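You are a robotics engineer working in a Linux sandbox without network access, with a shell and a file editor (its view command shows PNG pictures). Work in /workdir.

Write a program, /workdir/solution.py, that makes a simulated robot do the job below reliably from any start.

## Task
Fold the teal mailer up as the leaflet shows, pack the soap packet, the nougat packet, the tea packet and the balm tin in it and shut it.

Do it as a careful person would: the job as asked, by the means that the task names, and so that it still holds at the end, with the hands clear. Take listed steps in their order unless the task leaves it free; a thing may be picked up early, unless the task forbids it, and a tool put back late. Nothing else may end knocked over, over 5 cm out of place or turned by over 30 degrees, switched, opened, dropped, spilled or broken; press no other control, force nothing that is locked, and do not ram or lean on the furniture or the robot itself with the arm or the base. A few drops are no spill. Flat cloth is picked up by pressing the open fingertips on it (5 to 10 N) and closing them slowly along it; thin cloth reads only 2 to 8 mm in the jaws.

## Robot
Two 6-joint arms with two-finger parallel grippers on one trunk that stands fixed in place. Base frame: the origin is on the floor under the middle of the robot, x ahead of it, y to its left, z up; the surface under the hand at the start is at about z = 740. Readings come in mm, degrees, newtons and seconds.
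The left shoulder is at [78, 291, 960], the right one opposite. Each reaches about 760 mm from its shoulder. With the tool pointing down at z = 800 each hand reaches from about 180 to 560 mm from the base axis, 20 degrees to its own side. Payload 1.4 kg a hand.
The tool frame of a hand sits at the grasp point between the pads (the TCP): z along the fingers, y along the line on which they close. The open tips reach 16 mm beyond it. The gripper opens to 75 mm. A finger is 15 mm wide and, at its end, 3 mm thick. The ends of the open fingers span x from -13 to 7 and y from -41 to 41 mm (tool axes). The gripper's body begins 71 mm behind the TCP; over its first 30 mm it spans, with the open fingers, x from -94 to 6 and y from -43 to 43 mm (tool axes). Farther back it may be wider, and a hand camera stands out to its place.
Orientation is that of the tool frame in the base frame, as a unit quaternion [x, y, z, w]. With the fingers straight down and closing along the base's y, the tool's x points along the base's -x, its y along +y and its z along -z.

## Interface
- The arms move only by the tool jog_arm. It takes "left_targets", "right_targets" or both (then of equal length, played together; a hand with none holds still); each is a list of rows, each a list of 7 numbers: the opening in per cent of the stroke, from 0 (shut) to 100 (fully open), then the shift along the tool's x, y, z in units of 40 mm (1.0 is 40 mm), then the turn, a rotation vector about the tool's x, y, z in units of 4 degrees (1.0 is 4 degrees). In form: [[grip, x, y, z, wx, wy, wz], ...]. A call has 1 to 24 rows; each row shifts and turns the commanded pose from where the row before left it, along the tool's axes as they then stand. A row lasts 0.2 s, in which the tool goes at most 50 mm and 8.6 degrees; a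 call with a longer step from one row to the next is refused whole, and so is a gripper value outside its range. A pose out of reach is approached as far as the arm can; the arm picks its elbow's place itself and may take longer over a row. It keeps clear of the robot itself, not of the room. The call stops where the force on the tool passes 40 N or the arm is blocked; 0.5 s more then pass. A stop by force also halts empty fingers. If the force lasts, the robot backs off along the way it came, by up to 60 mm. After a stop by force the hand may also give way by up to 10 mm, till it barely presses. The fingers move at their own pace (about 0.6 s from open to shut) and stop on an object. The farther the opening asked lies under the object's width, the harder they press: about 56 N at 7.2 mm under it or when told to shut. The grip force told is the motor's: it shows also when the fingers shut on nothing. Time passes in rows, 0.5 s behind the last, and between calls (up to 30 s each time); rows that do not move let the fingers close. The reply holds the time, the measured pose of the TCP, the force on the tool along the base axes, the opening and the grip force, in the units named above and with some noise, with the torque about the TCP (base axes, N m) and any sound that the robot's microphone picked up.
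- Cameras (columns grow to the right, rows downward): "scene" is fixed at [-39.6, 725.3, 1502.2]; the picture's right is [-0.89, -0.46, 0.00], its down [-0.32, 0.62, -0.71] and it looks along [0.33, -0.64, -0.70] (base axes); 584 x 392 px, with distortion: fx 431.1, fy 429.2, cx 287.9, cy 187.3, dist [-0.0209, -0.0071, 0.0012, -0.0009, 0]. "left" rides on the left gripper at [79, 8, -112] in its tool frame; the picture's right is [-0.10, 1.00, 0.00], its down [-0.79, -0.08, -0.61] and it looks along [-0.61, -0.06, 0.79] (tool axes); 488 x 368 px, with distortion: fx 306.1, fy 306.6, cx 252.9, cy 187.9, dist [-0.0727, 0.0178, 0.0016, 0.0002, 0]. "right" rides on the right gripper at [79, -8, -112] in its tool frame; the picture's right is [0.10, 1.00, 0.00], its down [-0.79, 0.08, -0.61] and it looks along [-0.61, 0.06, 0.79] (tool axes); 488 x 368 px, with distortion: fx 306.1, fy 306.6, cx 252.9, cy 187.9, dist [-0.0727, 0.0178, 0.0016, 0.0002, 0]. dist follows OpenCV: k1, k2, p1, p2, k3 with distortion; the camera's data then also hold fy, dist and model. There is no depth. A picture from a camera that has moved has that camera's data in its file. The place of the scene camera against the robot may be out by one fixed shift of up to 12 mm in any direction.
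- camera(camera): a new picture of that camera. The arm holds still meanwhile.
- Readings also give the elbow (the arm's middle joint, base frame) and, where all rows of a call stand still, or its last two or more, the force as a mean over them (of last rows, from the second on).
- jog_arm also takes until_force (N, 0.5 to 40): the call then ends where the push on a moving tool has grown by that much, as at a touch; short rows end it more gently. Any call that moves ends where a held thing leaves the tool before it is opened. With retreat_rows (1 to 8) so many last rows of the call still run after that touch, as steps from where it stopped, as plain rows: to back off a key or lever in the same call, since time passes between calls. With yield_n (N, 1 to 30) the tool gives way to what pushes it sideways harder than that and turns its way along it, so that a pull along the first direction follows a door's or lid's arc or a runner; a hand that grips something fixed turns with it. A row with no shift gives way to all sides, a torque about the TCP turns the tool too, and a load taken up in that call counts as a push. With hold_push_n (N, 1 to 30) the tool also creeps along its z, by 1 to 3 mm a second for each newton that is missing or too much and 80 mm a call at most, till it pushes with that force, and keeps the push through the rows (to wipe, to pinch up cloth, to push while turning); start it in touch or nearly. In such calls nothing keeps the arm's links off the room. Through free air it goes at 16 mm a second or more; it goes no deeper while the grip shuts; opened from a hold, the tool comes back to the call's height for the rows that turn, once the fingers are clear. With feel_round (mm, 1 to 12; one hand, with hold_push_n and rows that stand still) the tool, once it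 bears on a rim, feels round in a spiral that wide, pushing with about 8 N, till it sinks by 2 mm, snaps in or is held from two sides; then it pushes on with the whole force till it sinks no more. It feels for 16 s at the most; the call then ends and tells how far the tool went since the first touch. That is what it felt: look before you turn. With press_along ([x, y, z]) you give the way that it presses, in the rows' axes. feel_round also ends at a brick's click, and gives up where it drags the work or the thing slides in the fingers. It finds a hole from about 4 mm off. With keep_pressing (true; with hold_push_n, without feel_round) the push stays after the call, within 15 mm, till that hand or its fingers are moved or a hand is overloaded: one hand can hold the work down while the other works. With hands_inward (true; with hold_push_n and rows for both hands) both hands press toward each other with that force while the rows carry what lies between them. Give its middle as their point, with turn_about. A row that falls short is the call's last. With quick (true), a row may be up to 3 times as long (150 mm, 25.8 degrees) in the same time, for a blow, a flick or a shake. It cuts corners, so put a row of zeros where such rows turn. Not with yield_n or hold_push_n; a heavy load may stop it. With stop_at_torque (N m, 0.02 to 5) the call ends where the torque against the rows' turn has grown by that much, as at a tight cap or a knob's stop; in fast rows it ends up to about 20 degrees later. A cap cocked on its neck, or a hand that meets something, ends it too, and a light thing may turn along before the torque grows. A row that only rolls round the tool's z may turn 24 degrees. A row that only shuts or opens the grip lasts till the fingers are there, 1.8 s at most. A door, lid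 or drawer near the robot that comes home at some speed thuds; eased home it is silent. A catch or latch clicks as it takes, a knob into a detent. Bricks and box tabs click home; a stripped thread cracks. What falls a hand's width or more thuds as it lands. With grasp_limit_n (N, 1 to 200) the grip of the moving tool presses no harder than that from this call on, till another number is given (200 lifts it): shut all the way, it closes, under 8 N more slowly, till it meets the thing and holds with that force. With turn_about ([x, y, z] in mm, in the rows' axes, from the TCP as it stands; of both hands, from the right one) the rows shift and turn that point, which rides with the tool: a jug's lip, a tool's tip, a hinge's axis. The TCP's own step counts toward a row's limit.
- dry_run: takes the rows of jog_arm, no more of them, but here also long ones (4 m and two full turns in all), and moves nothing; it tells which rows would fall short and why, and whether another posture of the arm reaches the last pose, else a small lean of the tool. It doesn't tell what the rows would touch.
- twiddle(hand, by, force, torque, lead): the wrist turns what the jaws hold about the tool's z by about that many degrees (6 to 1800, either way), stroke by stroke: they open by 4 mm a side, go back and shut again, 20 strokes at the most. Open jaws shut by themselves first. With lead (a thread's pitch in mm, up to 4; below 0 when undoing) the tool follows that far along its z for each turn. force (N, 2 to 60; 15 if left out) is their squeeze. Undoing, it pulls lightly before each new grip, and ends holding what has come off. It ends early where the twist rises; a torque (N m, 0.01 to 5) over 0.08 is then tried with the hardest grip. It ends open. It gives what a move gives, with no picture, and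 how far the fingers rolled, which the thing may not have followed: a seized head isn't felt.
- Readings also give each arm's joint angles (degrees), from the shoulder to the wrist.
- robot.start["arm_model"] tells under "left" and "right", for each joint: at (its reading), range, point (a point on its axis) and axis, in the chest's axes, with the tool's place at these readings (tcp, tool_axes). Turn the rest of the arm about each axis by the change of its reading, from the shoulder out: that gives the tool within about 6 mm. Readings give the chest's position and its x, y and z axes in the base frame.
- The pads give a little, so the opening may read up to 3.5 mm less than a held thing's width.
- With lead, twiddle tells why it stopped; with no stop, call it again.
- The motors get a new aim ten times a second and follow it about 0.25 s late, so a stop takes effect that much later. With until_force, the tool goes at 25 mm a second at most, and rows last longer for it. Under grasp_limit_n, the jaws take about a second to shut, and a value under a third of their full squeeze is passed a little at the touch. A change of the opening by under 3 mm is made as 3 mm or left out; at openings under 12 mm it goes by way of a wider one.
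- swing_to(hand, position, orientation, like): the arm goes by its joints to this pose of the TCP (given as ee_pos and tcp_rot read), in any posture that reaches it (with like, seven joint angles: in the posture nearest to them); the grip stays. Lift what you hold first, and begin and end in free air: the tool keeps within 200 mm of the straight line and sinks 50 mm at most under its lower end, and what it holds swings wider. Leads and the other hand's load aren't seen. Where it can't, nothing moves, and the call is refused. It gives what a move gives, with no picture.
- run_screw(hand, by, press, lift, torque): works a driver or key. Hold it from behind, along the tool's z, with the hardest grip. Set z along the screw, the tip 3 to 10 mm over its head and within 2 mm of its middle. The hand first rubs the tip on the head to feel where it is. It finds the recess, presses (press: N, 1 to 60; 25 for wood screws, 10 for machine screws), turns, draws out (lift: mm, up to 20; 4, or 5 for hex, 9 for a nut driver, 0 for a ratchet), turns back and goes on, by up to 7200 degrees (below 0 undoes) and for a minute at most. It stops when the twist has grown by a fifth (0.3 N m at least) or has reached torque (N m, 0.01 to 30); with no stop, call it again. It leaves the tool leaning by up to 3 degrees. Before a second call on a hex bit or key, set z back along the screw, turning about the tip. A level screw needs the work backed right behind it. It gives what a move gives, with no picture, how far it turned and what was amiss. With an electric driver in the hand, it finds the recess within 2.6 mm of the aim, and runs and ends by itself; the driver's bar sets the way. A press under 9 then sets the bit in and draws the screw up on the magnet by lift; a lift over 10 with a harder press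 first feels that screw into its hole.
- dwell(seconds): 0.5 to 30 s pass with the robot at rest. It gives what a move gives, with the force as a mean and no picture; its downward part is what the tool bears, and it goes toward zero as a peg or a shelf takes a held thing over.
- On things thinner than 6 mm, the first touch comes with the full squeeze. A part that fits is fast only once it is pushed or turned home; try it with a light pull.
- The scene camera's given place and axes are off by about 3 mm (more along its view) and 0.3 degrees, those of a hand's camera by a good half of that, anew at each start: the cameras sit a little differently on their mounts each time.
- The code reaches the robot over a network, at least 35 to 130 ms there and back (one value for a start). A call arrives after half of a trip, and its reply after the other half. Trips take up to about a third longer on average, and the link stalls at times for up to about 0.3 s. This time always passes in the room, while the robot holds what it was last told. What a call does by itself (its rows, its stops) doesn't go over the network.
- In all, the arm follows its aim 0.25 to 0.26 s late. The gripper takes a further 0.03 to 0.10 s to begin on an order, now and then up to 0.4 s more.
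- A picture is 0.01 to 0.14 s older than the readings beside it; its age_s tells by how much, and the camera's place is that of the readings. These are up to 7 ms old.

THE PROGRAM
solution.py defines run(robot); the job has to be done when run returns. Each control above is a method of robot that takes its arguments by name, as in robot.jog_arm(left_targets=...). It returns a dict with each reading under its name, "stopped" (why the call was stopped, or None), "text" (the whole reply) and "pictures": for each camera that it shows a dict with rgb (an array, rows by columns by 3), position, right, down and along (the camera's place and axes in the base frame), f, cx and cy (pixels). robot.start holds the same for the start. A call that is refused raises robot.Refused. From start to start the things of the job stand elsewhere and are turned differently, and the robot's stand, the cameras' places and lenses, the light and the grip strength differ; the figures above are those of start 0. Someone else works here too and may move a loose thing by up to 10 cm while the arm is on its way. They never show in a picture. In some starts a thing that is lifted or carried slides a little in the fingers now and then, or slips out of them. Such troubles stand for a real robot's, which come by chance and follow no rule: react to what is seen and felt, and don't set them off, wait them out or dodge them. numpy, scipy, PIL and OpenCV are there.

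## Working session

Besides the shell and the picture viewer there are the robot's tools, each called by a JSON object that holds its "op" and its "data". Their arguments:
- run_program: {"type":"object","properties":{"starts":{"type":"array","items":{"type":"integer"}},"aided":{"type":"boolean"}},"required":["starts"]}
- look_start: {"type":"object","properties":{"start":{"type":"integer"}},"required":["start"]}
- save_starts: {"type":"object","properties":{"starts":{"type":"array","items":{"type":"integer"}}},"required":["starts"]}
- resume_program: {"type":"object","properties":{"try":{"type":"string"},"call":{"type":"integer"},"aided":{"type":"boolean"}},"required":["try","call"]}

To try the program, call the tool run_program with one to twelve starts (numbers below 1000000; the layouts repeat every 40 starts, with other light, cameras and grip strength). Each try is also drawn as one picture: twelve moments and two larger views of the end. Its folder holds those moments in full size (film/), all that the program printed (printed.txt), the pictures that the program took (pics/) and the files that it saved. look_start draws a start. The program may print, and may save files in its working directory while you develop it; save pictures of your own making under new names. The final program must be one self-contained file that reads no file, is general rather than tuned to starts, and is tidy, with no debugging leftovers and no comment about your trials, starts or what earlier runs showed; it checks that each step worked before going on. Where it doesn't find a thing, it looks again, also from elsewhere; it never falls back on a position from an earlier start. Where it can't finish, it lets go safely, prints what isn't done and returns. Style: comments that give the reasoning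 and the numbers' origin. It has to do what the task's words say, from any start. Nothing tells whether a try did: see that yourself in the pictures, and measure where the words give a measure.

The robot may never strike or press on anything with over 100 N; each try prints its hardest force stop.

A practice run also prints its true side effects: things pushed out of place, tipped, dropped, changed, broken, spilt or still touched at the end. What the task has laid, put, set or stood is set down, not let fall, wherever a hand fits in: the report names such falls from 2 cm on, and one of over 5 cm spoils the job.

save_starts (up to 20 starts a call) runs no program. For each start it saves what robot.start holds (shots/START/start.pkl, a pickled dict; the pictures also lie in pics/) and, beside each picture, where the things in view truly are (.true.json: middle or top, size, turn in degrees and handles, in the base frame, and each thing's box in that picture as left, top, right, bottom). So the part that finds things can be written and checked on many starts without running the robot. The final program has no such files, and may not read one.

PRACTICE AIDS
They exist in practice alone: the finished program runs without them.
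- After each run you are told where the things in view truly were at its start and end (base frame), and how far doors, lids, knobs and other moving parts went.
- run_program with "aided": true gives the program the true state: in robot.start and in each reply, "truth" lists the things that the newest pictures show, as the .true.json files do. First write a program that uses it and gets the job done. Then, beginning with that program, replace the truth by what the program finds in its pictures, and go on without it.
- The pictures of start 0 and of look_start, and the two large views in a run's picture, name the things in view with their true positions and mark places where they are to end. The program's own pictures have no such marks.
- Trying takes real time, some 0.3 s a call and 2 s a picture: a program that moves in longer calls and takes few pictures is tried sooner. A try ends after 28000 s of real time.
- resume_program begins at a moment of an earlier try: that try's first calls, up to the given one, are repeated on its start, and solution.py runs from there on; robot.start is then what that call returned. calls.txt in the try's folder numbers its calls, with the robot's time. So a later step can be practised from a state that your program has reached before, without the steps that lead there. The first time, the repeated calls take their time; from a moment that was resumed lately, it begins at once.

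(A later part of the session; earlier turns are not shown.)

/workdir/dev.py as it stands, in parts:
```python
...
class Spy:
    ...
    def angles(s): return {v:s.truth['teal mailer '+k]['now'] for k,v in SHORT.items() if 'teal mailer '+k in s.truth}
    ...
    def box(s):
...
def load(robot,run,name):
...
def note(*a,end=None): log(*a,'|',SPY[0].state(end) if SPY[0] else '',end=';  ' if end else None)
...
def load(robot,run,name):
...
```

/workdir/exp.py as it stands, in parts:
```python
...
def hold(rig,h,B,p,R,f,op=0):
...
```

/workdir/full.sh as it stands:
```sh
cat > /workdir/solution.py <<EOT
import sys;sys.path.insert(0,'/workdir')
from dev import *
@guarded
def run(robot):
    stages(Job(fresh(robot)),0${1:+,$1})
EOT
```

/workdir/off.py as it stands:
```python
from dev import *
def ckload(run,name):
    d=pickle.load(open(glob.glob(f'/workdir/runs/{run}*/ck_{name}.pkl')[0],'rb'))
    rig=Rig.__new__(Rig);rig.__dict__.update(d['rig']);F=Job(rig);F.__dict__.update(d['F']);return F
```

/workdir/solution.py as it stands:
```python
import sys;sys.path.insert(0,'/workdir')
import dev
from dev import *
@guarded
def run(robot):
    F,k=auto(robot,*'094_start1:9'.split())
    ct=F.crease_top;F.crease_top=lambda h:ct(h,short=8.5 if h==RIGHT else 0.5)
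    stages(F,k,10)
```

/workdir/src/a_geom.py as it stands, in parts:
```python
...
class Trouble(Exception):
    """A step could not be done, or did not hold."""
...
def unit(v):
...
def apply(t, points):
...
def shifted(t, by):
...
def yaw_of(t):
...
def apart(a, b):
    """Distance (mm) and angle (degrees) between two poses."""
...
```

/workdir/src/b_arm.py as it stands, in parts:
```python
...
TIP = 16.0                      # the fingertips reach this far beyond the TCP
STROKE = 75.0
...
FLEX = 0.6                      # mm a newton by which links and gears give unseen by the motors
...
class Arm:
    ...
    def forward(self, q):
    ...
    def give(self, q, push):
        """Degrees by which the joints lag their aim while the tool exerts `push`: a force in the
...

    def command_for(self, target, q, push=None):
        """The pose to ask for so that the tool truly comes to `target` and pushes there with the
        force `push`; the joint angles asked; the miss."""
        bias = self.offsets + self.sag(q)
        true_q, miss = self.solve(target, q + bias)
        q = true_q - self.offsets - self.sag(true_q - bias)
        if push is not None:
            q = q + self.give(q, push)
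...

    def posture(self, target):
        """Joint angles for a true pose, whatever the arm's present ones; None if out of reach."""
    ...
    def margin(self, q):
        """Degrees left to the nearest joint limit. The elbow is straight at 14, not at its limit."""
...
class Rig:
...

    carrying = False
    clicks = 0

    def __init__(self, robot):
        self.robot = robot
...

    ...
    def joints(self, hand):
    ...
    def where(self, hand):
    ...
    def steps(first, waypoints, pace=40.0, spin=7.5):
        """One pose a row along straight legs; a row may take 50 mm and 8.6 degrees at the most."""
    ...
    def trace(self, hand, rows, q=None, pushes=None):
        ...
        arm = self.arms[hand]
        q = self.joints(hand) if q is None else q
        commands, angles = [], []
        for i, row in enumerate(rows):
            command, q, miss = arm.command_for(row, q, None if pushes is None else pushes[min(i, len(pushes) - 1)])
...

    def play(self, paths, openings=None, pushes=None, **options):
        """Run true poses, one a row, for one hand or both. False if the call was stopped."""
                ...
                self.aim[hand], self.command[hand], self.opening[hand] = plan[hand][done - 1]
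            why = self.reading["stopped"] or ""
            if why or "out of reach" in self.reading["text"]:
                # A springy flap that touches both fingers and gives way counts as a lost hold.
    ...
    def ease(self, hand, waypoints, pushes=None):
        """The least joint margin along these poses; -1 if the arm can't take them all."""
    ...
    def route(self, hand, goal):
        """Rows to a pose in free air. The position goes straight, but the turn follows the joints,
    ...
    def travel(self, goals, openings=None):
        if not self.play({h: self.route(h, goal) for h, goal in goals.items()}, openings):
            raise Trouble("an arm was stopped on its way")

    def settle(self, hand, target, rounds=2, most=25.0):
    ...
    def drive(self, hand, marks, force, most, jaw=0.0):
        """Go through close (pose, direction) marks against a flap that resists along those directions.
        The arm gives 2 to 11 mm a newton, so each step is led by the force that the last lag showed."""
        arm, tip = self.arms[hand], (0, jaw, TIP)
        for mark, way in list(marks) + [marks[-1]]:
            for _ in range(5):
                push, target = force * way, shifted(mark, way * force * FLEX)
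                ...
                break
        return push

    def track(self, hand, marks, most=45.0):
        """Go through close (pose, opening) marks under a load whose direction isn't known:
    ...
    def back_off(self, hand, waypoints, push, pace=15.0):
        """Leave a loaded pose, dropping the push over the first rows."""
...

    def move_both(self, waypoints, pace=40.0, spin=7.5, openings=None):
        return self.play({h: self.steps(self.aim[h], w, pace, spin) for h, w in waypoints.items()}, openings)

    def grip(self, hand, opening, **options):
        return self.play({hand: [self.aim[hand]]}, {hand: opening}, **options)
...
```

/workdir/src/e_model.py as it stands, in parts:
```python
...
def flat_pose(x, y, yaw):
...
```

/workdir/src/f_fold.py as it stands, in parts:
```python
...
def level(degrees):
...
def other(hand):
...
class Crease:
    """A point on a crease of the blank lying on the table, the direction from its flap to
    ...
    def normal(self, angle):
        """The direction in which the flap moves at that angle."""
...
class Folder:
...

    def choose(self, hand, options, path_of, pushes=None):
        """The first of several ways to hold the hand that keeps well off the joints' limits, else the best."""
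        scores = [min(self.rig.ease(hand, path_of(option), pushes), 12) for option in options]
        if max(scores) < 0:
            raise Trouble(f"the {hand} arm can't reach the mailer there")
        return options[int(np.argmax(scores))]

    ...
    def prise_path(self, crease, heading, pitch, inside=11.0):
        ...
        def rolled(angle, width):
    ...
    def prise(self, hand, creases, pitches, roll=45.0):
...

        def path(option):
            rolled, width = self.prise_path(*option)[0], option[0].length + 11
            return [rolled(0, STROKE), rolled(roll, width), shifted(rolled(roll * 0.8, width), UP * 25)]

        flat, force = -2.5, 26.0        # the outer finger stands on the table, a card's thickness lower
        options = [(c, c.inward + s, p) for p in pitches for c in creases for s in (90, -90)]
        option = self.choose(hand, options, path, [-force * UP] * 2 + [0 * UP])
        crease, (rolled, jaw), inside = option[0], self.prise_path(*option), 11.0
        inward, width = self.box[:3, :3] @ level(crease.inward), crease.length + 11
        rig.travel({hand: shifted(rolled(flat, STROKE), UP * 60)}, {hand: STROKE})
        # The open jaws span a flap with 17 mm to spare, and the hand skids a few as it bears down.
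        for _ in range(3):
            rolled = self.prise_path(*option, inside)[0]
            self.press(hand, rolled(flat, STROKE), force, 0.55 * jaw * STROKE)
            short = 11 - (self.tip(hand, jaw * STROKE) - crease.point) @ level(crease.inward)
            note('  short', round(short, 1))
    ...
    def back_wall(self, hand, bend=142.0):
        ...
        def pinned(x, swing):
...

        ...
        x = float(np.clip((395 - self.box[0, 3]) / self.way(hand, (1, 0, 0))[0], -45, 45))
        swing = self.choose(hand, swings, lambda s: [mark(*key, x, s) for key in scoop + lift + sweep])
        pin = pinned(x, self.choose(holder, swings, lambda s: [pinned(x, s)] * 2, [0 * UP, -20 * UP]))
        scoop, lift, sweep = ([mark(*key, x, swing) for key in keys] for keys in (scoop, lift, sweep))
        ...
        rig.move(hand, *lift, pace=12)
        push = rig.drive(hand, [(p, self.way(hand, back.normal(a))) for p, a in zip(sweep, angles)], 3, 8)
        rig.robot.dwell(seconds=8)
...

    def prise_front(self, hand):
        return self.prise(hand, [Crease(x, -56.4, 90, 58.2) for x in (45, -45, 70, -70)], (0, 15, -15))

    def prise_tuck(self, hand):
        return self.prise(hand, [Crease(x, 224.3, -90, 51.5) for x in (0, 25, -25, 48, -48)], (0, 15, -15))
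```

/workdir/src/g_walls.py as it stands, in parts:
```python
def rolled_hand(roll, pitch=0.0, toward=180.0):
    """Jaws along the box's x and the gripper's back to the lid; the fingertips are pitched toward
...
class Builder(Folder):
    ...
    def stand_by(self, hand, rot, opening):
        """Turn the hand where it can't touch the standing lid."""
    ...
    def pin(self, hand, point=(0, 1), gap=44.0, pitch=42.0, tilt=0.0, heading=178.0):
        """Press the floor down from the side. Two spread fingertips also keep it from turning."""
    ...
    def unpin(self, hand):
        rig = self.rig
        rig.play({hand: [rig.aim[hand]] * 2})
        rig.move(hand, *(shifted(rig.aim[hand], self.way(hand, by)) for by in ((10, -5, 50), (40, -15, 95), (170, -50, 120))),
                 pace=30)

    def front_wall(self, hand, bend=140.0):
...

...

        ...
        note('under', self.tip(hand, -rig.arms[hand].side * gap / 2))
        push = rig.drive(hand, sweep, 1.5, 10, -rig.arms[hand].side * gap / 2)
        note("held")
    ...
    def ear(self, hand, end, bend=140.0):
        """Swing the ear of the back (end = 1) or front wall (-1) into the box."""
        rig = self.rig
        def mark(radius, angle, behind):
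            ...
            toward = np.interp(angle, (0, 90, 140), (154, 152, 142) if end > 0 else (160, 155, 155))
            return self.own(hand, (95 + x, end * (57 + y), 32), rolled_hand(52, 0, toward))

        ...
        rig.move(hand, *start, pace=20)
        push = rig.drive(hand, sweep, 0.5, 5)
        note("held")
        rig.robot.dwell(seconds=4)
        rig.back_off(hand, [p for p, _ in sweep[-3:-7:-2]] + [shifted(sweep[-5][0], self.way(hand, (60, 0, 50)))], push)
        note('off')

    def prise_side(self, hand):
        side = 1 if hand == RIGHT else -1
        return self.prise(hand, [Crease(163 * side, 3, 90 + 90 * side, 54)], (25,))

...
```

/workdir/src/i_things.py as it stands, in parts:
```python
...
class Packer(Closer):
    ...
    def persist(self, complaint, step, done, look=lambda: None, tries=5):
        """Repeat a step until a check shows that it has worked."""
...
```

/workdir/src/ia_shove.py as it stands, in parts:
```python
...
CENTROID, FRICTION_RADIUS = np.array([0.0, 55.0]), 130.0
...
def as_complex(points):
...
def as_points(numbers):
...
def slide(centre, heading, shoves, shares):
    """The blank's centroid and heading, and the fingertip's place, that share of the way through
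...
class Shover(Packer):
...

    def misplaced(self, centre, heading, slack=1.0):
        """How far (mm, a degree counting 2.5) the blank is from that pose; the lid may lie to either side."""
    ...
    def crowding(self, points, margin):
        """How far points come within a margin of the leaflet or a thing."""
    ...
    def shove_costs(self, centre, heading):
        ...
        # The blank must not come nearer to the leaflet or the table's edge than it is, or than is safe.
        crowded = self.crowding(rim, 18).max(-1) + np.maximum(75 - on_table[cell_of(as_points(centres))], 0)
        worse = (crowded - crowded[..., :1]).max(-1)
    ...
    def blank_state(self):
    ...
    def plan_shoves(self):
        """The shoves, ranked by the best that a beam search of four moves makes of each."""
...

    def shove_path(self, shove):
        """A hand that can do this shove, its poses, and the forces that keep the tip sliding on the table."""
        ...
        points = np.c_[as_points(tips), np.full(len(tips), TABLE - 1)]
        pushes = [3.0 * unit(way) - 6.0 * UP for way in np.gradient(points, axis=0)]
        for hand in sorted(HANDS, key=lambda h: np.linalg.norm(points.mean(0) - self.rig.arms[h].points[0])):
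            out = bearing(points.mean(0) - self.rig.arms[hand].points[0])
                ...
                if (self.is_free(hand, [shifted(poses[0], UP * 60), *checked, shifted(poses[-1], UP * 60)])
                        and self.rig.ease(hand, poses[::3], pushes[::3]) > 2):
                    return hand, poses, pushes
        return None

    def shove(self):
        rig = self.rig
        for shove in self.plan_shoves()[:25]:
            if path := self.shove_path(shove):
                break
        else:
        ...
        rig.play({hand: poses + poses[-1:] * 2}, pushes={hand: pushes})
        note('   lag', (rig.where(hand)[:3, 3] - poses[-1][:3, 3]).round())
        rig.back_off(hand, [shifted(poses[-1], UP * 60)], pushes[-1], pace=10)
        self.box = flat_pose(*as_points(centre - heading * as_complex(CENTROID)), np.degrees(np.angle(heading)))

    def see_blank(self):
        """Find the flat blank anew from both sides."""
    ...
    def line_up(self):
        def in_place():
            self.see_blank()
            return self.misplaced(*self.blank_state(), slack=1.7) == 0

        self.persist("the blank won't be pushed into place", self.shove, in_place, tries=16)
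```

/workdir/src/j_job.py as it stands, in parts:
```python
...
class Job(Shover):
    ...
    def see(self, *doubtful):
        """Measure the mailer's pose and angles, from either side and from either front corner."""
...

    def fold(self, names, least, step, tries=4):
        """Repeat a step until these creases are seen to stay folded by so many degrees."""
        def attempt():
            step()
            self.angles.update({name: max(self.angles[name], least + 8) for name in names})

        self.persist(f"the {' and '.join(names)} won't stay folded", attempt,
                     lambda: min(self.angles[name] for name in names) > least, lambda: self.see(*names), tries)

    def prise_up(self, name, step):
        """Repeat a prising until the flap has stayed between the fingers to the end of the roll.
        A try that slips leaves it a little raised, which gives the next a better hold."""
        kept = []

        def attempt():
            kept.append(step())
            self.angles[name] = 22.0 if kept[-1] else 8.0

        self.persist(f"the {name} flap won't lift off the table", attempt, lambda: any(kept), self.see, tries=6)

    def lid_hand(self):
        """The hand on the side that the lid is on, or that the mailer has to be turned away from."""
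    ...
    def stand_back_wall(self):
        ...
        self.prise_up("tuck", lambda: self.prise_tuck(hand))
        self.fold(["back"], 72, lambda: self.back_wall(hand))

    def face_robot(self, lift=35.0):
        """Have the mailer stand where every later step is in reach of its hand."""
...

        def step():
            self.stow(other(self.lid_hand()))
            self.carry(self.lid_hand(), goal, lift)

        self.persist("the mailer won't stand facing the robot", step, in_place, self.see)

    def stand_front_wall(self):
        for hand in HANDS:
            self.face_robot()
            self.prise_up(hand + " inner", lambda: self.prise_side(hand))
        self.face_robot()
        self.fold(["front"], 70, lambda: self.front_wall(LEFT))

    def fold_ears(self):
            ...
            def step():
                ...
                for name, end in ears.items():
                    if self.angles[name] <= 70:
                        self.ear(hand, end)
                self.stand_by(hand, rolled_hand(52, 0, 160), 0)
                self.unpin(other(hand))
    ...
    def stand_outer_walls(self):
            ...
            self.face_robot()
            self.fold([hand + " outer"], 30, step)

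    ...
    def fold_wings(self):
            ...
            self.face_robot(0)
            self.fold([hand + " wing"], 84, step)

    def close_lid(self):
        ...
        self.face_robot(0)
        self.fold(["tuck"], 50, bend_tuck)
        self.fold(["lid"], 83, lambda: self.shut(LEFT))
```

```bash
cd /workdir; grep -vE "^    \[|^(light|again|pin|rails|spread|ears)" runs/096*/log.txt | cut -c1-200 | head -50
```

```text
resumed 094_start1 9
square [-91.4   0.6  48.5] [-1.1  1.5 13.2] | #545 F=86 B=86 lbe=71 rbe=78 li=19 ro=34
clamped 2.7 [152.  -10.1  38.6] | #551 ro=32 rt=5 ri=15
turned 2.7 [141.2 -10.3  41.2] | #552 ro=34 rt=77 ri=20
off | #555 ro=31 rt=38 ri=18
down [ 99.6 -10.4  15.1] | #568 rfe=89 rbe=89 ro=89 rt=98 ri=62
   #573 heard: click, click
slid [ 96.5 -12.6  15.1] 9.5 | #573 lfe=74 lbe=68 rt=80 ri=100 tilt=0
off | #576 lo=14
seat [76.5 -0.9 60.6] | #579 rt=89 ri=92
SEE [452.   0.] -89.3 err 9 -2 -0.4 lt~0 li~25 ro~91 rt~91 ri~90 0.92 | #594 T=12
seat [78.4  0.9 60.4] | #597 F=88 B=87 rt=91 ri=89
off | #604 lw=-2 tilt=0
clamped 2.7 [-147.1  -10.9   32.7] | #615 lfe=87 lo=32 lt=11 li=9
turned 2.7 [-140.   -10.6   37.3] | #616 lbe=94 lo=36 lt=84 li=11
off | #619 lt=42 li=17
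down [-101.   -10.8   14.5] | #634 lfe=89 lbe=89 lo=89 lt=98 li=62
   #639 heard: click, click
slid [-93.4 -10.3  16. ] 9.7 | #639 lt=81 li=99
off | #642 
seat [-80.   -0.3  57.5] | #645 lt=90 li=89
SEE [455.   0.] -90.0 err 11 -2 -0.6 lo~91 lt~91 ro~91 rt~97 ri~90 0.91 | #660 T=17
n ck
    def ck(F,name): save(name,F.rig,F={k:v for k,v in F.__dict__.items() if k!='rig'})
                    ~~~~^^^^^^^^^^^^^^^^^^^^^^^^^^^^^^^^^^^^^^^^^^^^^^^^^^^^^^^^^^^^^^
  File "/workdir/dev.py", line 32, in save
    pickle.dump(dict(rig=d,n=rig.robot.n,**kw),open(f'ck_{name}.pkl','wb'));log(f'== ck {name} at call {rig.robot.n} t={rig.robot.t:.0f}')
    ~~~~~~~~~~~^^^^^^^^^^^^^^^^^^^^^^^^^^^^^^^^^^^^^^^^^^^^^^^^^^^^^^^^^^^^
AttributeError: Can't get local object 'run.<locals>.<lambda>'

wall 310
```

```bash
cd /workdir && cat > t18.py <<'EOF'
from off import *
def paths(F,option,inside=11.0,roll=45,force=26.):
    crease=option[0];rolled,jaw=F.prise_path(*option,inside);inward=F.box[:3,:3]@level(crease.inward);width=crease.length+11
    lean=4*inward-force*UP
    P=[shifted(rolled(-2.5,STROKE),UP*60),rolled(-2.5,STROKE),rolled(-2.5,width),rolled(20,width),rolled(roll,width-3),rolled(roll,width),shifted(rolled(roll*.8,width),UP*25),shifted(rolled(roll/3,width),UP*75)]
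    U=[0*UP,(0,0,-force,.55*jaw*STROKE),(*lean,.6*jaw*width),(*lean,1.1*jaw*width),(*lean,1.1*jaw*width),(0,0,-force,jaw*width),0*UP]
    return P,U
for run in ('094_start0','094_start5','094_start2','094_start3'):
    F=ckload(run,'4');hand=other(F.lid_hand());print(run,hand,F.box[:2,3],round(yaw_of(F.box)))
    for p in (0,15,-15,28):
        row=[]
        for x in (45,-45,70,-70,0):
            for s in (90,-90):
                o=(Crease(x,-56.4,90,58.2),90+s,p);row.append(round(F.rig.ease(hand,*paths(F,o))))
        print(p,row)
F=ckload('094_start0','4');o=(Crease(-45,-56.4,90,58.2),180,15);P,U=paths(F,o);arm=F.rig.arms[LEFT];q=arm.posture(P[0])
for p,u in zip(P,U):
    c,q,m=arm.command_for(p,q,u);print(q,round(m,1),round(arm.margin(q)),apply(c,HULL)[:,0].min().round())
print(arm.low,arm.high)
EOF
python t18.py
```

```text
094_start0 left [328.1  33.1] -172
0 [-1, -1, -1, -1, -1, -1, -1, -1, -1, -1]
15 [-1, -1, 18, -1, -1, -1, 16, -1, -1, -1]
-15 [-1, -1, -1, -1, -1, -1, -1, -1, -1, -1]
28 [-1, -1, -1, -1, -1, -1, -1, -1, -1, -1]
094_start5 left [411.9  47.3] -178
0 [-1, -1, -1, -1, -1, -1, -1, -1, -1, -1]
15 [27, -1, -1, -1, -1, -1, -1, -1, 24, -1]
-15 [-1, -1, -1, -1, -1, -1, -1, -1, -1, -1]
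28 [-1, -1, 37, -1, -1, -1, 34, -1, 40, -1]
094_start2 right [382.2 -88.5] -7
0 [-1, -1, -1, 13, -1, -1, -1, 15, -1, 8]
15 [-1, 23, -1, -1, -1, 21, -1, -1, -1, 26]
-15 [-1, -1, -1, -1, -1, -1, -1, -1, -1, -1]
28 [-1, 42, -1, -1, -1, 41, -1, -1, -1, -1]
094_start3 right [327.5 -30.3] -5
0 [-1, -1, -1, -1, -1, -1, -1, -1, -1, -1]
15 [-1, 18, -1, -1, -1, 17, -1, -1, -1, -1]
-15 [-1, -1, -1, -1, -1, -1, -1, -1, -1, -1]
28 [-1, -1, -1, -1, -1, -1, -1, -1, -1, -1]
[ 28.1  21.7 116.5  27.2  93.6  39.5] 0.0 58 246.0
[ 28.1  37.1 124.4  20.6  98.3  38.1] 0.0 51 200.0
[ 29.2  37.  123.2  17.7  95.   39.4] 0.0 52 208.0
[ 37.7  48.3 100.6  37.1 106.2  48.7] 0.0 51 235.0
[ 44.4  71.8  63.1  62.5 114.9  64.1] 0.0 26 265.0
[ 43.5  71.9  64.3  65.8 116.9  63.3] 0.0 22 261.0
[ 41.5  52.6  76.2  70.3 120.1  54.7] 0.0 18 256.0
[-148.  -88.    2.  -88.    2. -118.] [173. 118. 175.  88. 178. 118.]
```

```bash
cd /workdir && cat >> t18.py <<'EOF'
print()
for i in (0,1,2,3,4,5,6):
    F=ckload('094_start%d'%i,'2');L=GROUND[F.table.leaflet];print(i,F.table.near,F.table.far,L[:,1].min(),L[:,1].max(),'x at |y|<130',L[np.abs(L[:,1])<130,0].min())
F=ckload('094_start2','4')
for X in (315,325,335,345,360,380,410,440):
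    out=[]
    for Y,yaw in((-30,0),(-70,0),(-110,0),(-70,-9),(-70,9)):
        best=[]
        for p in (0,8,15,22,30):
            ok=False
            for x in (-70,-45,0,45,70):
                good=True
                for dx in (0,-8):
                    F.box=flat_pose(X+dx,Y,yaw);o=(Crease(x,-56.4,90,58.2),0,p)
                    if F.rig.ease(RIGHT,*paths(F,o,11 if dx==0 else 18))<3: good=False;break
                if good: ok=True;break
            best.append(str(p) if ok else '.')
        out.append(','.join(best))
    print(X,out)
EOF
python t18.py | sed -n '/^$/,$p'
```

```text
0 100.0 548.0 -176.0 276.0 x at |y|<130 564.0
1 288.0 728.0 -332.0 108.0 x at |y|<130 740.0
2 268.0 720.0 -276.0 256.0 x at |y|<130 720.0
3 96.0 588.0 -152.0 304.0 x at |y|<130 600.0
4 124.0 740.0 -252.0 280.0 x at |y|<130 740.0
5 212.0 680.0 -76.0 376.0 x at |y|<130 704.0
6 160.0 652.0 -276.0 168.0 x at |y|<130 660.0
315 ['0,8,15,22,.', '0,8,15,.,.', '0,8,15,.,.', '0,8,15,.,.', '0,8,15,22,.']
325 ['.,8,15,22,.', '0,8,15,22,.', '0,8,15,22,.', '0,8,15,.,.', '0,8,15,22,.']
335 ['.,8,15,22,.', '0,8,15,22,.', '0,8,15,22,.', '0,8,15,22,.', '0,8,15,22,30']
345 ['.,8,15,22,30', '0,8,15,22,.', '0,8,15,22,.', '0,8,15,22,.', '0,8,15,22,30']
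360 ['0,8,15,22,30', '0,8,15,22,30', '0,8,15,22,30', '0,8,15,22,30', '0,8,15,22,30']
380 ['0,8,15,22,30', '0,8,15,22,30', '0,8,15,22,30', '0,8,15,22,30', '0,8,15,22,30']
410 ['.,8,15,22,30', '0,8,15,22,30', '0,8,15,22,30', '.,8,15,22,30', '0,8,15,22,30']
440 ['.,8,15,22,30', '0,8,15,22,30', '0,8,15,22,30', '.,8,15,22,30', '0,8,15,22,30']
```

```bash
cd /workdir && python - <<'EOF'
def sub(p,*pairs):
    s=open(p).read()
    for a,b in pairs:
        assert s.count(a)==1,(p,a,s.count(a))
        s=s.replace(a,b)
    open(p,'w').write(s)
sub('src/b_arm.py',
('''    def command_for(self, target, q, push=None):''','''    def yielding(self, q, way, jaw=0.0):
        """By how much (mm, base frame) the fingertip lags its aim for each newton that it pushes this way."""
        tip = (0, jaw, TIP)
        return apply(self.forward(q + self.give(q, (*way, jaw))), tip) - apply(self.forward(q), tip) + FLEX * way

    def command_for(self, target, q, push=None):'''),
('''        if not self.play({h: self.route(h, goal) for h, goal in goals.items()}, openings):
            raise Trouble("an arm was stopped on its way")
''','''        """Go to poses in free air. A row that falls a little short, close to the robot's body, does no harm."""
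        for _ in range(3):
            if self.play({h: self.route(h, goal) for h, goal in goals.items()}, openings):
                return
            if self.stop:
                break
        raise Trouble("an arm was stopped on its way")
'''),
('''            why = self.reading["stopped"] or ""
''','''            self.stop = why = self.reading["stopped"] or ""
'''),
('''    clicks = 0
''','''    clicks = 0
    stop = ""       # why the last move was stopped
'''),
('''        The arm gives 2 to 11 mm a newton, so each step is led by the force that the last lag showed."""
        arm, tip = self.arms[hand], (0, jaw, TIP)
        for mark, way in list(marks) + [marks[-1]]:''','''        The arm gives 2 to 11 mm a newton, so each step is led by the force that the last lag showed.
        Gives the last push, and the share of the marks that were reached."""
        arm, tip = self.arms[hand], (0, jaw, TIP)
        for reached, (mark, way) in enumerate(list(marks) + [marks[-1]]):'''),
('''                q = self.joints(hand)
                soft = apply(arm.forward(q + arm.give(q, (*way, jaw))), tip) - apply(arm.forward(q), tip) + FLEX * way
''','''                soft = arm.yielding(self.joints(hand), way, jaw)
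'''),
('''                break
        return push
''','''                break
        return push, reached / len(marks)
'''),
('''    def move_both(self, waypoints, pace=40.0, spin=7.5, openings=None):
        return self.play({h: self.steps(self.aim[h], w, pace, spin) for h, w in waypoints.items()}, openings)

''',''))
sub('src/f_fold.py',
('''    def choose(self, hand, options, path_of, pushes=None):
        """The first of several ways to hold the hand that keeps well off the joints' limits, else the best."""
        scores = [min(self.rig.ease(hand, path_of(option), pushes), 12) for option in options]
        if max(scores) < 0:
''','''    def choose(self, hand, options, path_of):
        """The first of several ways to hold the hand that keeps well off the joints' limits, else the best.
        Each gives poses and pushes, which have to be in reach even if the mailer slips 8 mm toward the robot."""
        scores = []
        for poses, pushes in map(path_of, options):
            scores.append(min(self.rig.ease(hand, [shifted(p, (x, 0, 0)) for p in poses], pushes) for x in (0, -8)))
            if scores[-1] > 12:
                break
        if max(scores) < 0:
'''),
('''        def path(option):
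            rolled, width = self.prise_path(*option)[0], option[0].length + 11
            return [rolled(0, STROKE), rolled(roll, width), shifted(rolled(roll * 0.8, width), UP * 25)]

        flat, force = -2.5, 26.0        # the outer finger stands on the table, a card's thickness lower
        options = [(c, c.inward + s, p) for p in pitches for c in creases for s in (90, -90)]
        option = self.choose(hand, options, path, [-force * UP] * 2 + [0 * UP])
''','''        flat, force = -2.5, 26.0        # the outer finger stands on the table, a card's thickness lower

        def path(option):
            (rolled, jaw), width = self.prise_path(*option, 15), option[0].length + 11
            lean = (*(4 * self.box[:3, :3] @ level(option[0].inward) - force * UP), 1.1 * jaw * width)
            return ([shifted(rolled(flat, STROKE), UP * 60), rolled(flat, STROKE), *(rolled(a, width) for a in (flat, 20, roll)),
                     shifted(rolled(roll * 0.8, width), UP * 25), shifted(rolled(roll / 3, width), UP * 75)],
                    [0 * UP, -force * UP, lean, lean, lean, 0 * UP])

        option = self.choose(hand, [(c, c.inward + s, p) for p in pitches for c in creases for s in (90, -90)], path)
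'''),
('''        rig = self.rig

        flat, force''','''        rig = self.rig
        flat, force'''),
('lambda s: [mark(*key, x, s) for key in scoop + lift + sweep])','lambda s: ([mark(*key, x, s) for key in scoop + lift + sweep], None))'),
('lambda s: [pinned(x, s)] * 2, [0 * UP, -20 * UP]))','lambda s: ([pinned(x, s)] * 2, [0 * UP, -20 * UP])))'),
('push = rig.drive(hand, [(p, self.way(hand, back.normal(a)))','push, _ = rig.drive(hand, [(p, self.way(hand, back.normal(a)))'),
('for x in (45, -45, 70, -70)], (0, 15, -15))','for x in (45, -45, 70, -70, 25, -25)], (8, 15, 0, 22))'),
('for x in (0, 25, -25, 48, -48)], (0, 15, -15))','for x in (0, 25, -25, 48, -48)], (0, 8, 15, 22, -15))'),
)
sub('src/g_walls.py',
('push = rig.drive(hand, sweep, 1.5','push, _ = rig.drive(hand, sweep, 1.5'),
('''        """Swing the ear of the back (end = 1) or front wall (-1) into the box."""''',
'''        """Swing the ear of the back (end = 1) or front wall (-1) into the box, and tell whether it went.
        It is pushed low at first, or its wall would lean in and the ear would jam on the card below."""'''),
('(95 + x, end * (57 + y), 32), rolled_hand','(95 + x, end * (57 + y), np.interp(angle, (30, 100), (20, 32))),\n                            rolled_hand'),
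('''        push = rig.drive(hand, sweep, 0.5, 5)
        note("held")
        rig.robot.dwell(seconds=4)
        rig.back_off(hand, [p for p, _ in sweep[-3:-7:-2]] + [shifted(sweep[-5][0], self.way(hand, (60, 0, 50)))], push)
        note('off')
''','''        push, share = rig.drive(hand, sweep, 0.5, 5)
        note("held", round(share, 2))
        rig.robot.dwell(seconds=4)
        back = [sweep[max(round(share * len(sweep)) - i, 0)][0] for i in (3, 5)]
        rig.back_off(hand, back + [shifted(back[-1], self.way(hand, (60, 0, 50)))], push)
        note('off')
        return share > 0.8
'''),
('''54)], (25,))''','''54)], (25, 18, 32))'''))
sub('src/j_job.py',
('''        def attempt():
            step()
            self.angles.update({name: max(self.angles[name], least + 8) for name in names})

        self.persist(f"the {' and '.join(names)} won't stay folded", attempt,
                     lambda: min(self.angles[name] for name in names) > least, lambda: self.see(*names), tries)

    def prise_up(self, name, step):
        """Repeat a prising until the flap has stayed between the fingers to the end of the roll.
        A try that slips leaves it a little raised, which gives the next a better hold."""
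        kept = []

        def attempt():
            kept.append(step())
            self.angles[name] = 22.0 if kept[-1] else 8.0

        self.persist(f"the {name} flap won't lift off the table", attempt, lambda: any(kept), self.see, tries=6)
''','''        def attempt():
            step()
            self.angles[name] = max(self.angles[name], least + 8)

        self.persist(f"the {name} won't stay folded", attempt, lambda: self.angles[name] > least,
                     lambda: self.see(name), tries)

    def prise_up(self, name, step):
        """Repeat a prising until the flap has stayed between the fingers to the end of the roll, or is seen
        to stand high enough for a finger to get under it. A try that slips gives the next a better hold."""
        kept = []

        def attempt():
            kept.append(step())
            self.angles[name] = max(self.angles[name], 22.0 if kept[-1] else 10.0)

        self.persist(f"the {name} flap won't lift off the table", attempt,
                     lambda: any(kept) or self.angles[name] > 21, lambda: self.see(name), tries=6)
'''),
('''    def fold(self, names, least, step, tries=4):
        """Repeat a step until these creases are seen to stay folded by so many degrees."""''','''    def fold(self, name, least, step, tries=4):
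        """Repeat a step until a crease is seen to stay folded by so many degrees."""'''),
('self.fold(["back"]','self.fold("back"'),('self.fold(["front"]','self.fold("front"'),('self.fold([hand + " outer"]','self.fold(hand + " outer"'),
('self.fold([hand + " wing"]','self.fold(hand + " wing"'),('self.fold(["tuck"]','self.fold("tuck"'),('self.fold(["lid"]','self.fold("lid"'),
('''                    if self.angles[name] <= 70:
                        self.ear(hand, end)
''','''                    if self.angles[name] < 60:
                        self.angles[name] = 78.0 if self.ear(hand, end) else 15.0
'''),
('''            self.face_robot()
            self.fold(list(ears), 70, step)
''','''            self.face_robot()
            self.persist(f"the {hand} ears won't stay folded", step, lambda: min(self.angles[name] for name in ears) >= 60,
                         lambda: self.see(*ears))
'''),
('''            def step():
                self.pin(other(hand))
                self.stand_by(hand, rolled_hand(52, 0, 160), 0)
''','''            def step():
                self.face_robot()
                self.pin(other(hand))
                self.stand_by(hand, rolled_hand(52, 0, 160), 0)
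'''),
('''            self.face_robot()
            self.persist(f"the {hand} ears''','''            self.persist(f"the {hand} ears'''),
)
sub('src/ia_shove.py',
('''        pushes = [3.0 * unit(way) - 6.0 * UP for way in np.gradient(points, axis=0)]
''','''        ways = [unit(way) for way in np.gradient(points, axis=0)]
        pushes = [3.5 * way - 6.0 * UP for way in ways]
'''),
('''                        and self.rig.ease(hand, poses[::3], pushes[::3]) > 2):
''','''                        and self.rig.ease(hand, poses[::3], pushes[::3]) > 2
                        and max(self.digging(hand, poses[i], ways[i]) for i in (0, -1)) < 0.5):
'''),
('''    def shove_path(self, shove):''','''    def digging(self, hand, place, way):
        """By how many newtons the soft arm presses harder on the table for each newton of drag.
        Near 1, the fingertip jams."""
        arm = self.rig.arms[hand]
        q = arm.posture(place)
        return arm.yielding(q, way)[2] / arm.yielding(q, UP)[2]

    def shove_path(self, shove):'''),
('''        for shove in self.plan_shoves()[:25]:
            if path := self.shove_path(shove):
''','''        for shove in self.plan_shoves()[:40]:
            if tuple(shove[:2]) not in self.jammed[-3:] and (path := self.shove_path(shove)):
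'''),
('''        note('   lag', (rig.where(hand)[:3, 3] - poses[-1][:3, 3]).round())
        rig.back_off(hand, [shifted(poses[-1], UP * 60)], pushes[-1], pace=10)
''','''        note('   lag', (rig.where(hand)[:3, 3] - poses[-1][:3, 3]).round(), round(self.digging(hand, poses[0], unit(poses[1][:3, 3] - poses[0][:3, 3])), 2))
        if apart(rig.where(hand), poses[-1])[0] > 25:
            self.jammed += (tuple(shove[:2]),)
        rig.back_off(hand, [shifted(rig.where(hand), UP * 60)], pushes[-1], pace=10)
'''),
('''    def misplaced(self''','''    jammed = ()     # the places on the rim at which the fingertip got stuck

    def misplaced(self'''))
EOF
python - <<'EOF'
import sys;sys.path.insert(0,'/workdir')
from off import *
import time
F=ckload('094_start3','2')
for B,sh in (((316,1,-12),[-40,-114.6,90,20]),((313,-38,-11),[-40,-114.6,90,40]),((322,-7,-9),[-111,208.4,289,40]),((303,164,-49),[195,-52.2,90,65]),((416,-91,66),[195,52.2,-90,170])):
    F.box=flat_pose(*B);t=time.time();r=F.shove_path(np.array(sh,float))
    print(B,sh,r and (r[0],round(F.digging(r[0],r[1][0],unit(r[1][1][:3,3]-r[1][0][:3,3])),2),(r[1][0][:3,2]*100).round()),round(time.time()-t,2))
# how many rim places are usable, and mock line-up from all known layouts
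TP=np.load('truepose.npy')
for i in (0,3,6):
    F=ckload('094_start%d'%i,'2')
    for j in ([i] if i!=6 else range(20)):
        F.box=flat_pose(*TP[j][:3]);n=0;t=time.time();rk=[]
        while F.misplaced(*F.blank_state(),slack=1.7)>0 and n<12:
            for k,sh in enumerate(F.plan_shoves()[:40]):
                if F.shove_path(sh): break
            else: rk.append('none');break
            rk.append(k);c,h,_=slide(*F.blank_state(),sh,1.0);F.box=flat_pose(*as_points(c-h*as_complex(CENTROID)),np.degrees(np.angle(h)));n+=1
        print(i,j,TP[j][:3].round(),rk,round(time.time()-t))
EOF
```

```text
(316, 1, -12) [-40, -114.6, 90, 20] ('right', np.float64(-0.39), array([-18., -19., -97.])) 0.11
(313, -38, -11) [-40, -114.6, 90, 40] ('right', np.float64(-0.42), array([-19., -17., -97.])) 0.11
(322, -7, -9) [-111, 208.4, 289, 40] ('left', np.float64(-0.04), array([-23.,  12., -97.])) 0.1
(303, 164, -49) [195, -52.2, 90, 65] ('left', np.float64(-0.09), array([   0.,    0., -100.])) 0.56
(416, -91, 66) [195, 52.2, -90, 170] ('right', np.float64(0.3), array([ 39.,  32., -87.])) 0.35
0 0 [308.  36.  -2.] [0, 0, 0, 0, 0, 0, 0, 0, 0, 0, 0, 0] 5
3 3 [314. 166.  -1.] [0, 0, 0, 0, 0, 0, 0, 0, 0, 0, 0, 0] 7
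6 0 [308.  36.  -2.] [0, 0, 0, 0, 0, 0, 0, 0, 0, 0, 0, 0] 5
6 1 [455. -31.  -3.] [0, 0] 1
6 2 [465. -70.  -1.] [0, 0] 1
6 3 [314. 166.  -1.] [0, 0, 0] 1
6 4 [462. -21.  -1.] [0, 0] 1
6 5 [451. 113.  -2.] [0, 0] 1
6 6 [422. -94.   1.] [] 0
6 7 [501.  51.   1.] [0, 0] 1
6 8 [376. -87.  -0.] [] 0
6 9 [437. -33.   3.] [0] 0
6 10 [ 303. -163.   -0.] [0, 0, 0] 1
6 11 [408.  15.  -3.] [0] 1
6 12 [ 447. -105.   -2.] [0, 0] 1
6 13 [ 409. -154.    1.] [0, 0] 1
6 14 [533.  69.   3.] [0, 0] 1
6 15 [333. -41.  -1.] [] 0
6 16 [542.  43.   2.] [0, 0, 0, 0] 2
6 17 [342. -65.   2.] [] 0
6 18 [470.  43.  -2.] [0, 0] 1
6 19 [573. -69.   2.] [0, 0, 0, 0, 0] 2
```

```bash
cd /workdir && cat > ed.py <<'EOF'
def sub(p,*pairs):
    p='/workdir/src/'+p;s=open(p).read()
    for a,b in pairs:
        assert s.count(a)==1,(p,a,s.count(a))
        s=s.replace(a,b)
    open(p,'w').write(s)
EOF
python - <<'EOF'
from ed import sub
sub('ia_shove.py',
('self.crowding(rim, 18)','self.crowding(rim, 10)'),
('''        note('   lag', (rig.where(hand)[:3, 3] - poses[-1][:3, 3]).round(), round(self.digging(hand, poses[0], unit(poses[1][:3, 3] - poses[0][:3, 3])), 2))
        if apart(rig.where(hand), poses[-1])[0] > 25:
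            self.jammed += (tuple(shove[:2]),)
        rig.back_off(hand, [shifted(rig.where(hand), UP * 60)], pushes[-1], pace=10)
''','''        push, way = pushes[-1], unit(poses[-1][:3, 3] - poses[-2][:3, 3])
        # Friction varies, so what is left of the way is made up with more push.
        for _ in range(3):
            lag = (poses[-1] - rig.where(hand))[:3, 3] @ way
            note('   lag', round(lag))
            if not 8 < lag < 70:
                break
            push = push + way * min(3, lag / (rig.arms[hand].yielding(rig.joints(hand), way) @ way))
            rig.play({hand: poses[-1:] * 3}, pushes={hand: [push]})
        if lag > 25:
            self.jammed += (tuple(shove[:2]),)
        rig.back_off(hand, [shifted(rig.where(hand), UP * 60)], push, pace=10)
'''),
('''        def in_place():
            self.see_blank()
            return self.misplaced(*self.blank_state(), slack=1.7) == 0
''','''        # Where the leaflet leaves little room, less and less is asked for.
        slacks = iter(np.linspace(1.7, 3.3, 17))

        def in_place():
            self.see_blank()
            return self.misplaced(*self.blank_state(), slack=next(slacks)) == 0
'''))
EOF
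python - <<'EOF'
import sys;sys.path.insert(0,'/workdir')
from off import *
import time
TP=np.load('truepose.npy');TP[:,2]=np.degrees(TP[:,2])
for i in (0,3,6):
    F=ckload('094_start%d'%i,'2')
    for j in ([i,15,17,10] if i!=6 else range(20)):
        F.box=flat_pose(*TP[j][:3]);n=0;t=time.time();rk=[]
        while F.misplaced(*F.blank_state(),slack=1.7+.1*n)>0 and n<16:
            for k,sh in enumerate(F.plan_shoves()[:40]):
                if F.shove_path(sh): break
            else: rk.append('none');break
            rk.append(k);c,h,_=slide(*F.blank_state(),sh,1.0);F.box=flat_pose(*as_points(c-h*as_complex(CENTROID)),np.degrees(np.angle(h)));n+=1
        print((i,j),rk,F.box[:2,3].round(),end='; ')
EOF
sh full.sh
```

```text
(0, 0) [0, 0, 0] [340.  51.]; (0, 15) [0, 0, 0] [364. -81.]; (0, 17) [0, 0, 0] [354.  92.]; (0, 10) [0, 0] [340. -57.]; (3, 3) [0, 0, 0, 0] [335. -46.]; (3, 15) [0, 0, 0] [343. -59.]; (3, 17) [0, 0, 0] [354.  92.]; (3, 10) [0, 0] [340. -57.]; (6, 0) [0, 0] [342.  53.]; (6, 1) [0, 0] [404.  68.]; (6, 2) [0, 0, 0] [394. -88.]; (6, 3) [0, 0, 0, 0] [335. -46.]; (6, 4) [0, 0, 0] [386. -66.]; (6, 5) [0, 0, 0] [334.  90.]; (6, 6) [0, 0] [382. -60.]; (6, 7) [0, 0, 0] [371. -78.]; (6, 8) [0] [385. -63.]; (6, 9) [0, 0] [421.  46.]; (6, 10) [0, 0] [340. -57.]; (6, 11) [0] [410.  67.]; (6, 12) [0, 0, 0] [402.  58.]; (6, 13) [0] [351. -62.]; (6, 14) [0, 0, 0] [412.  48.]; (6, 15) [0, 0, 0] [343. -59.]; (6, 16) [0, 0, 0] [417.  74.]; (6, 17) [0, 0, 0] [354.  92.]; (6, 18) [0, 0, 0] [341.  48.]; (6, 19) [0, 0, 0] [417.  51.]; 
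```

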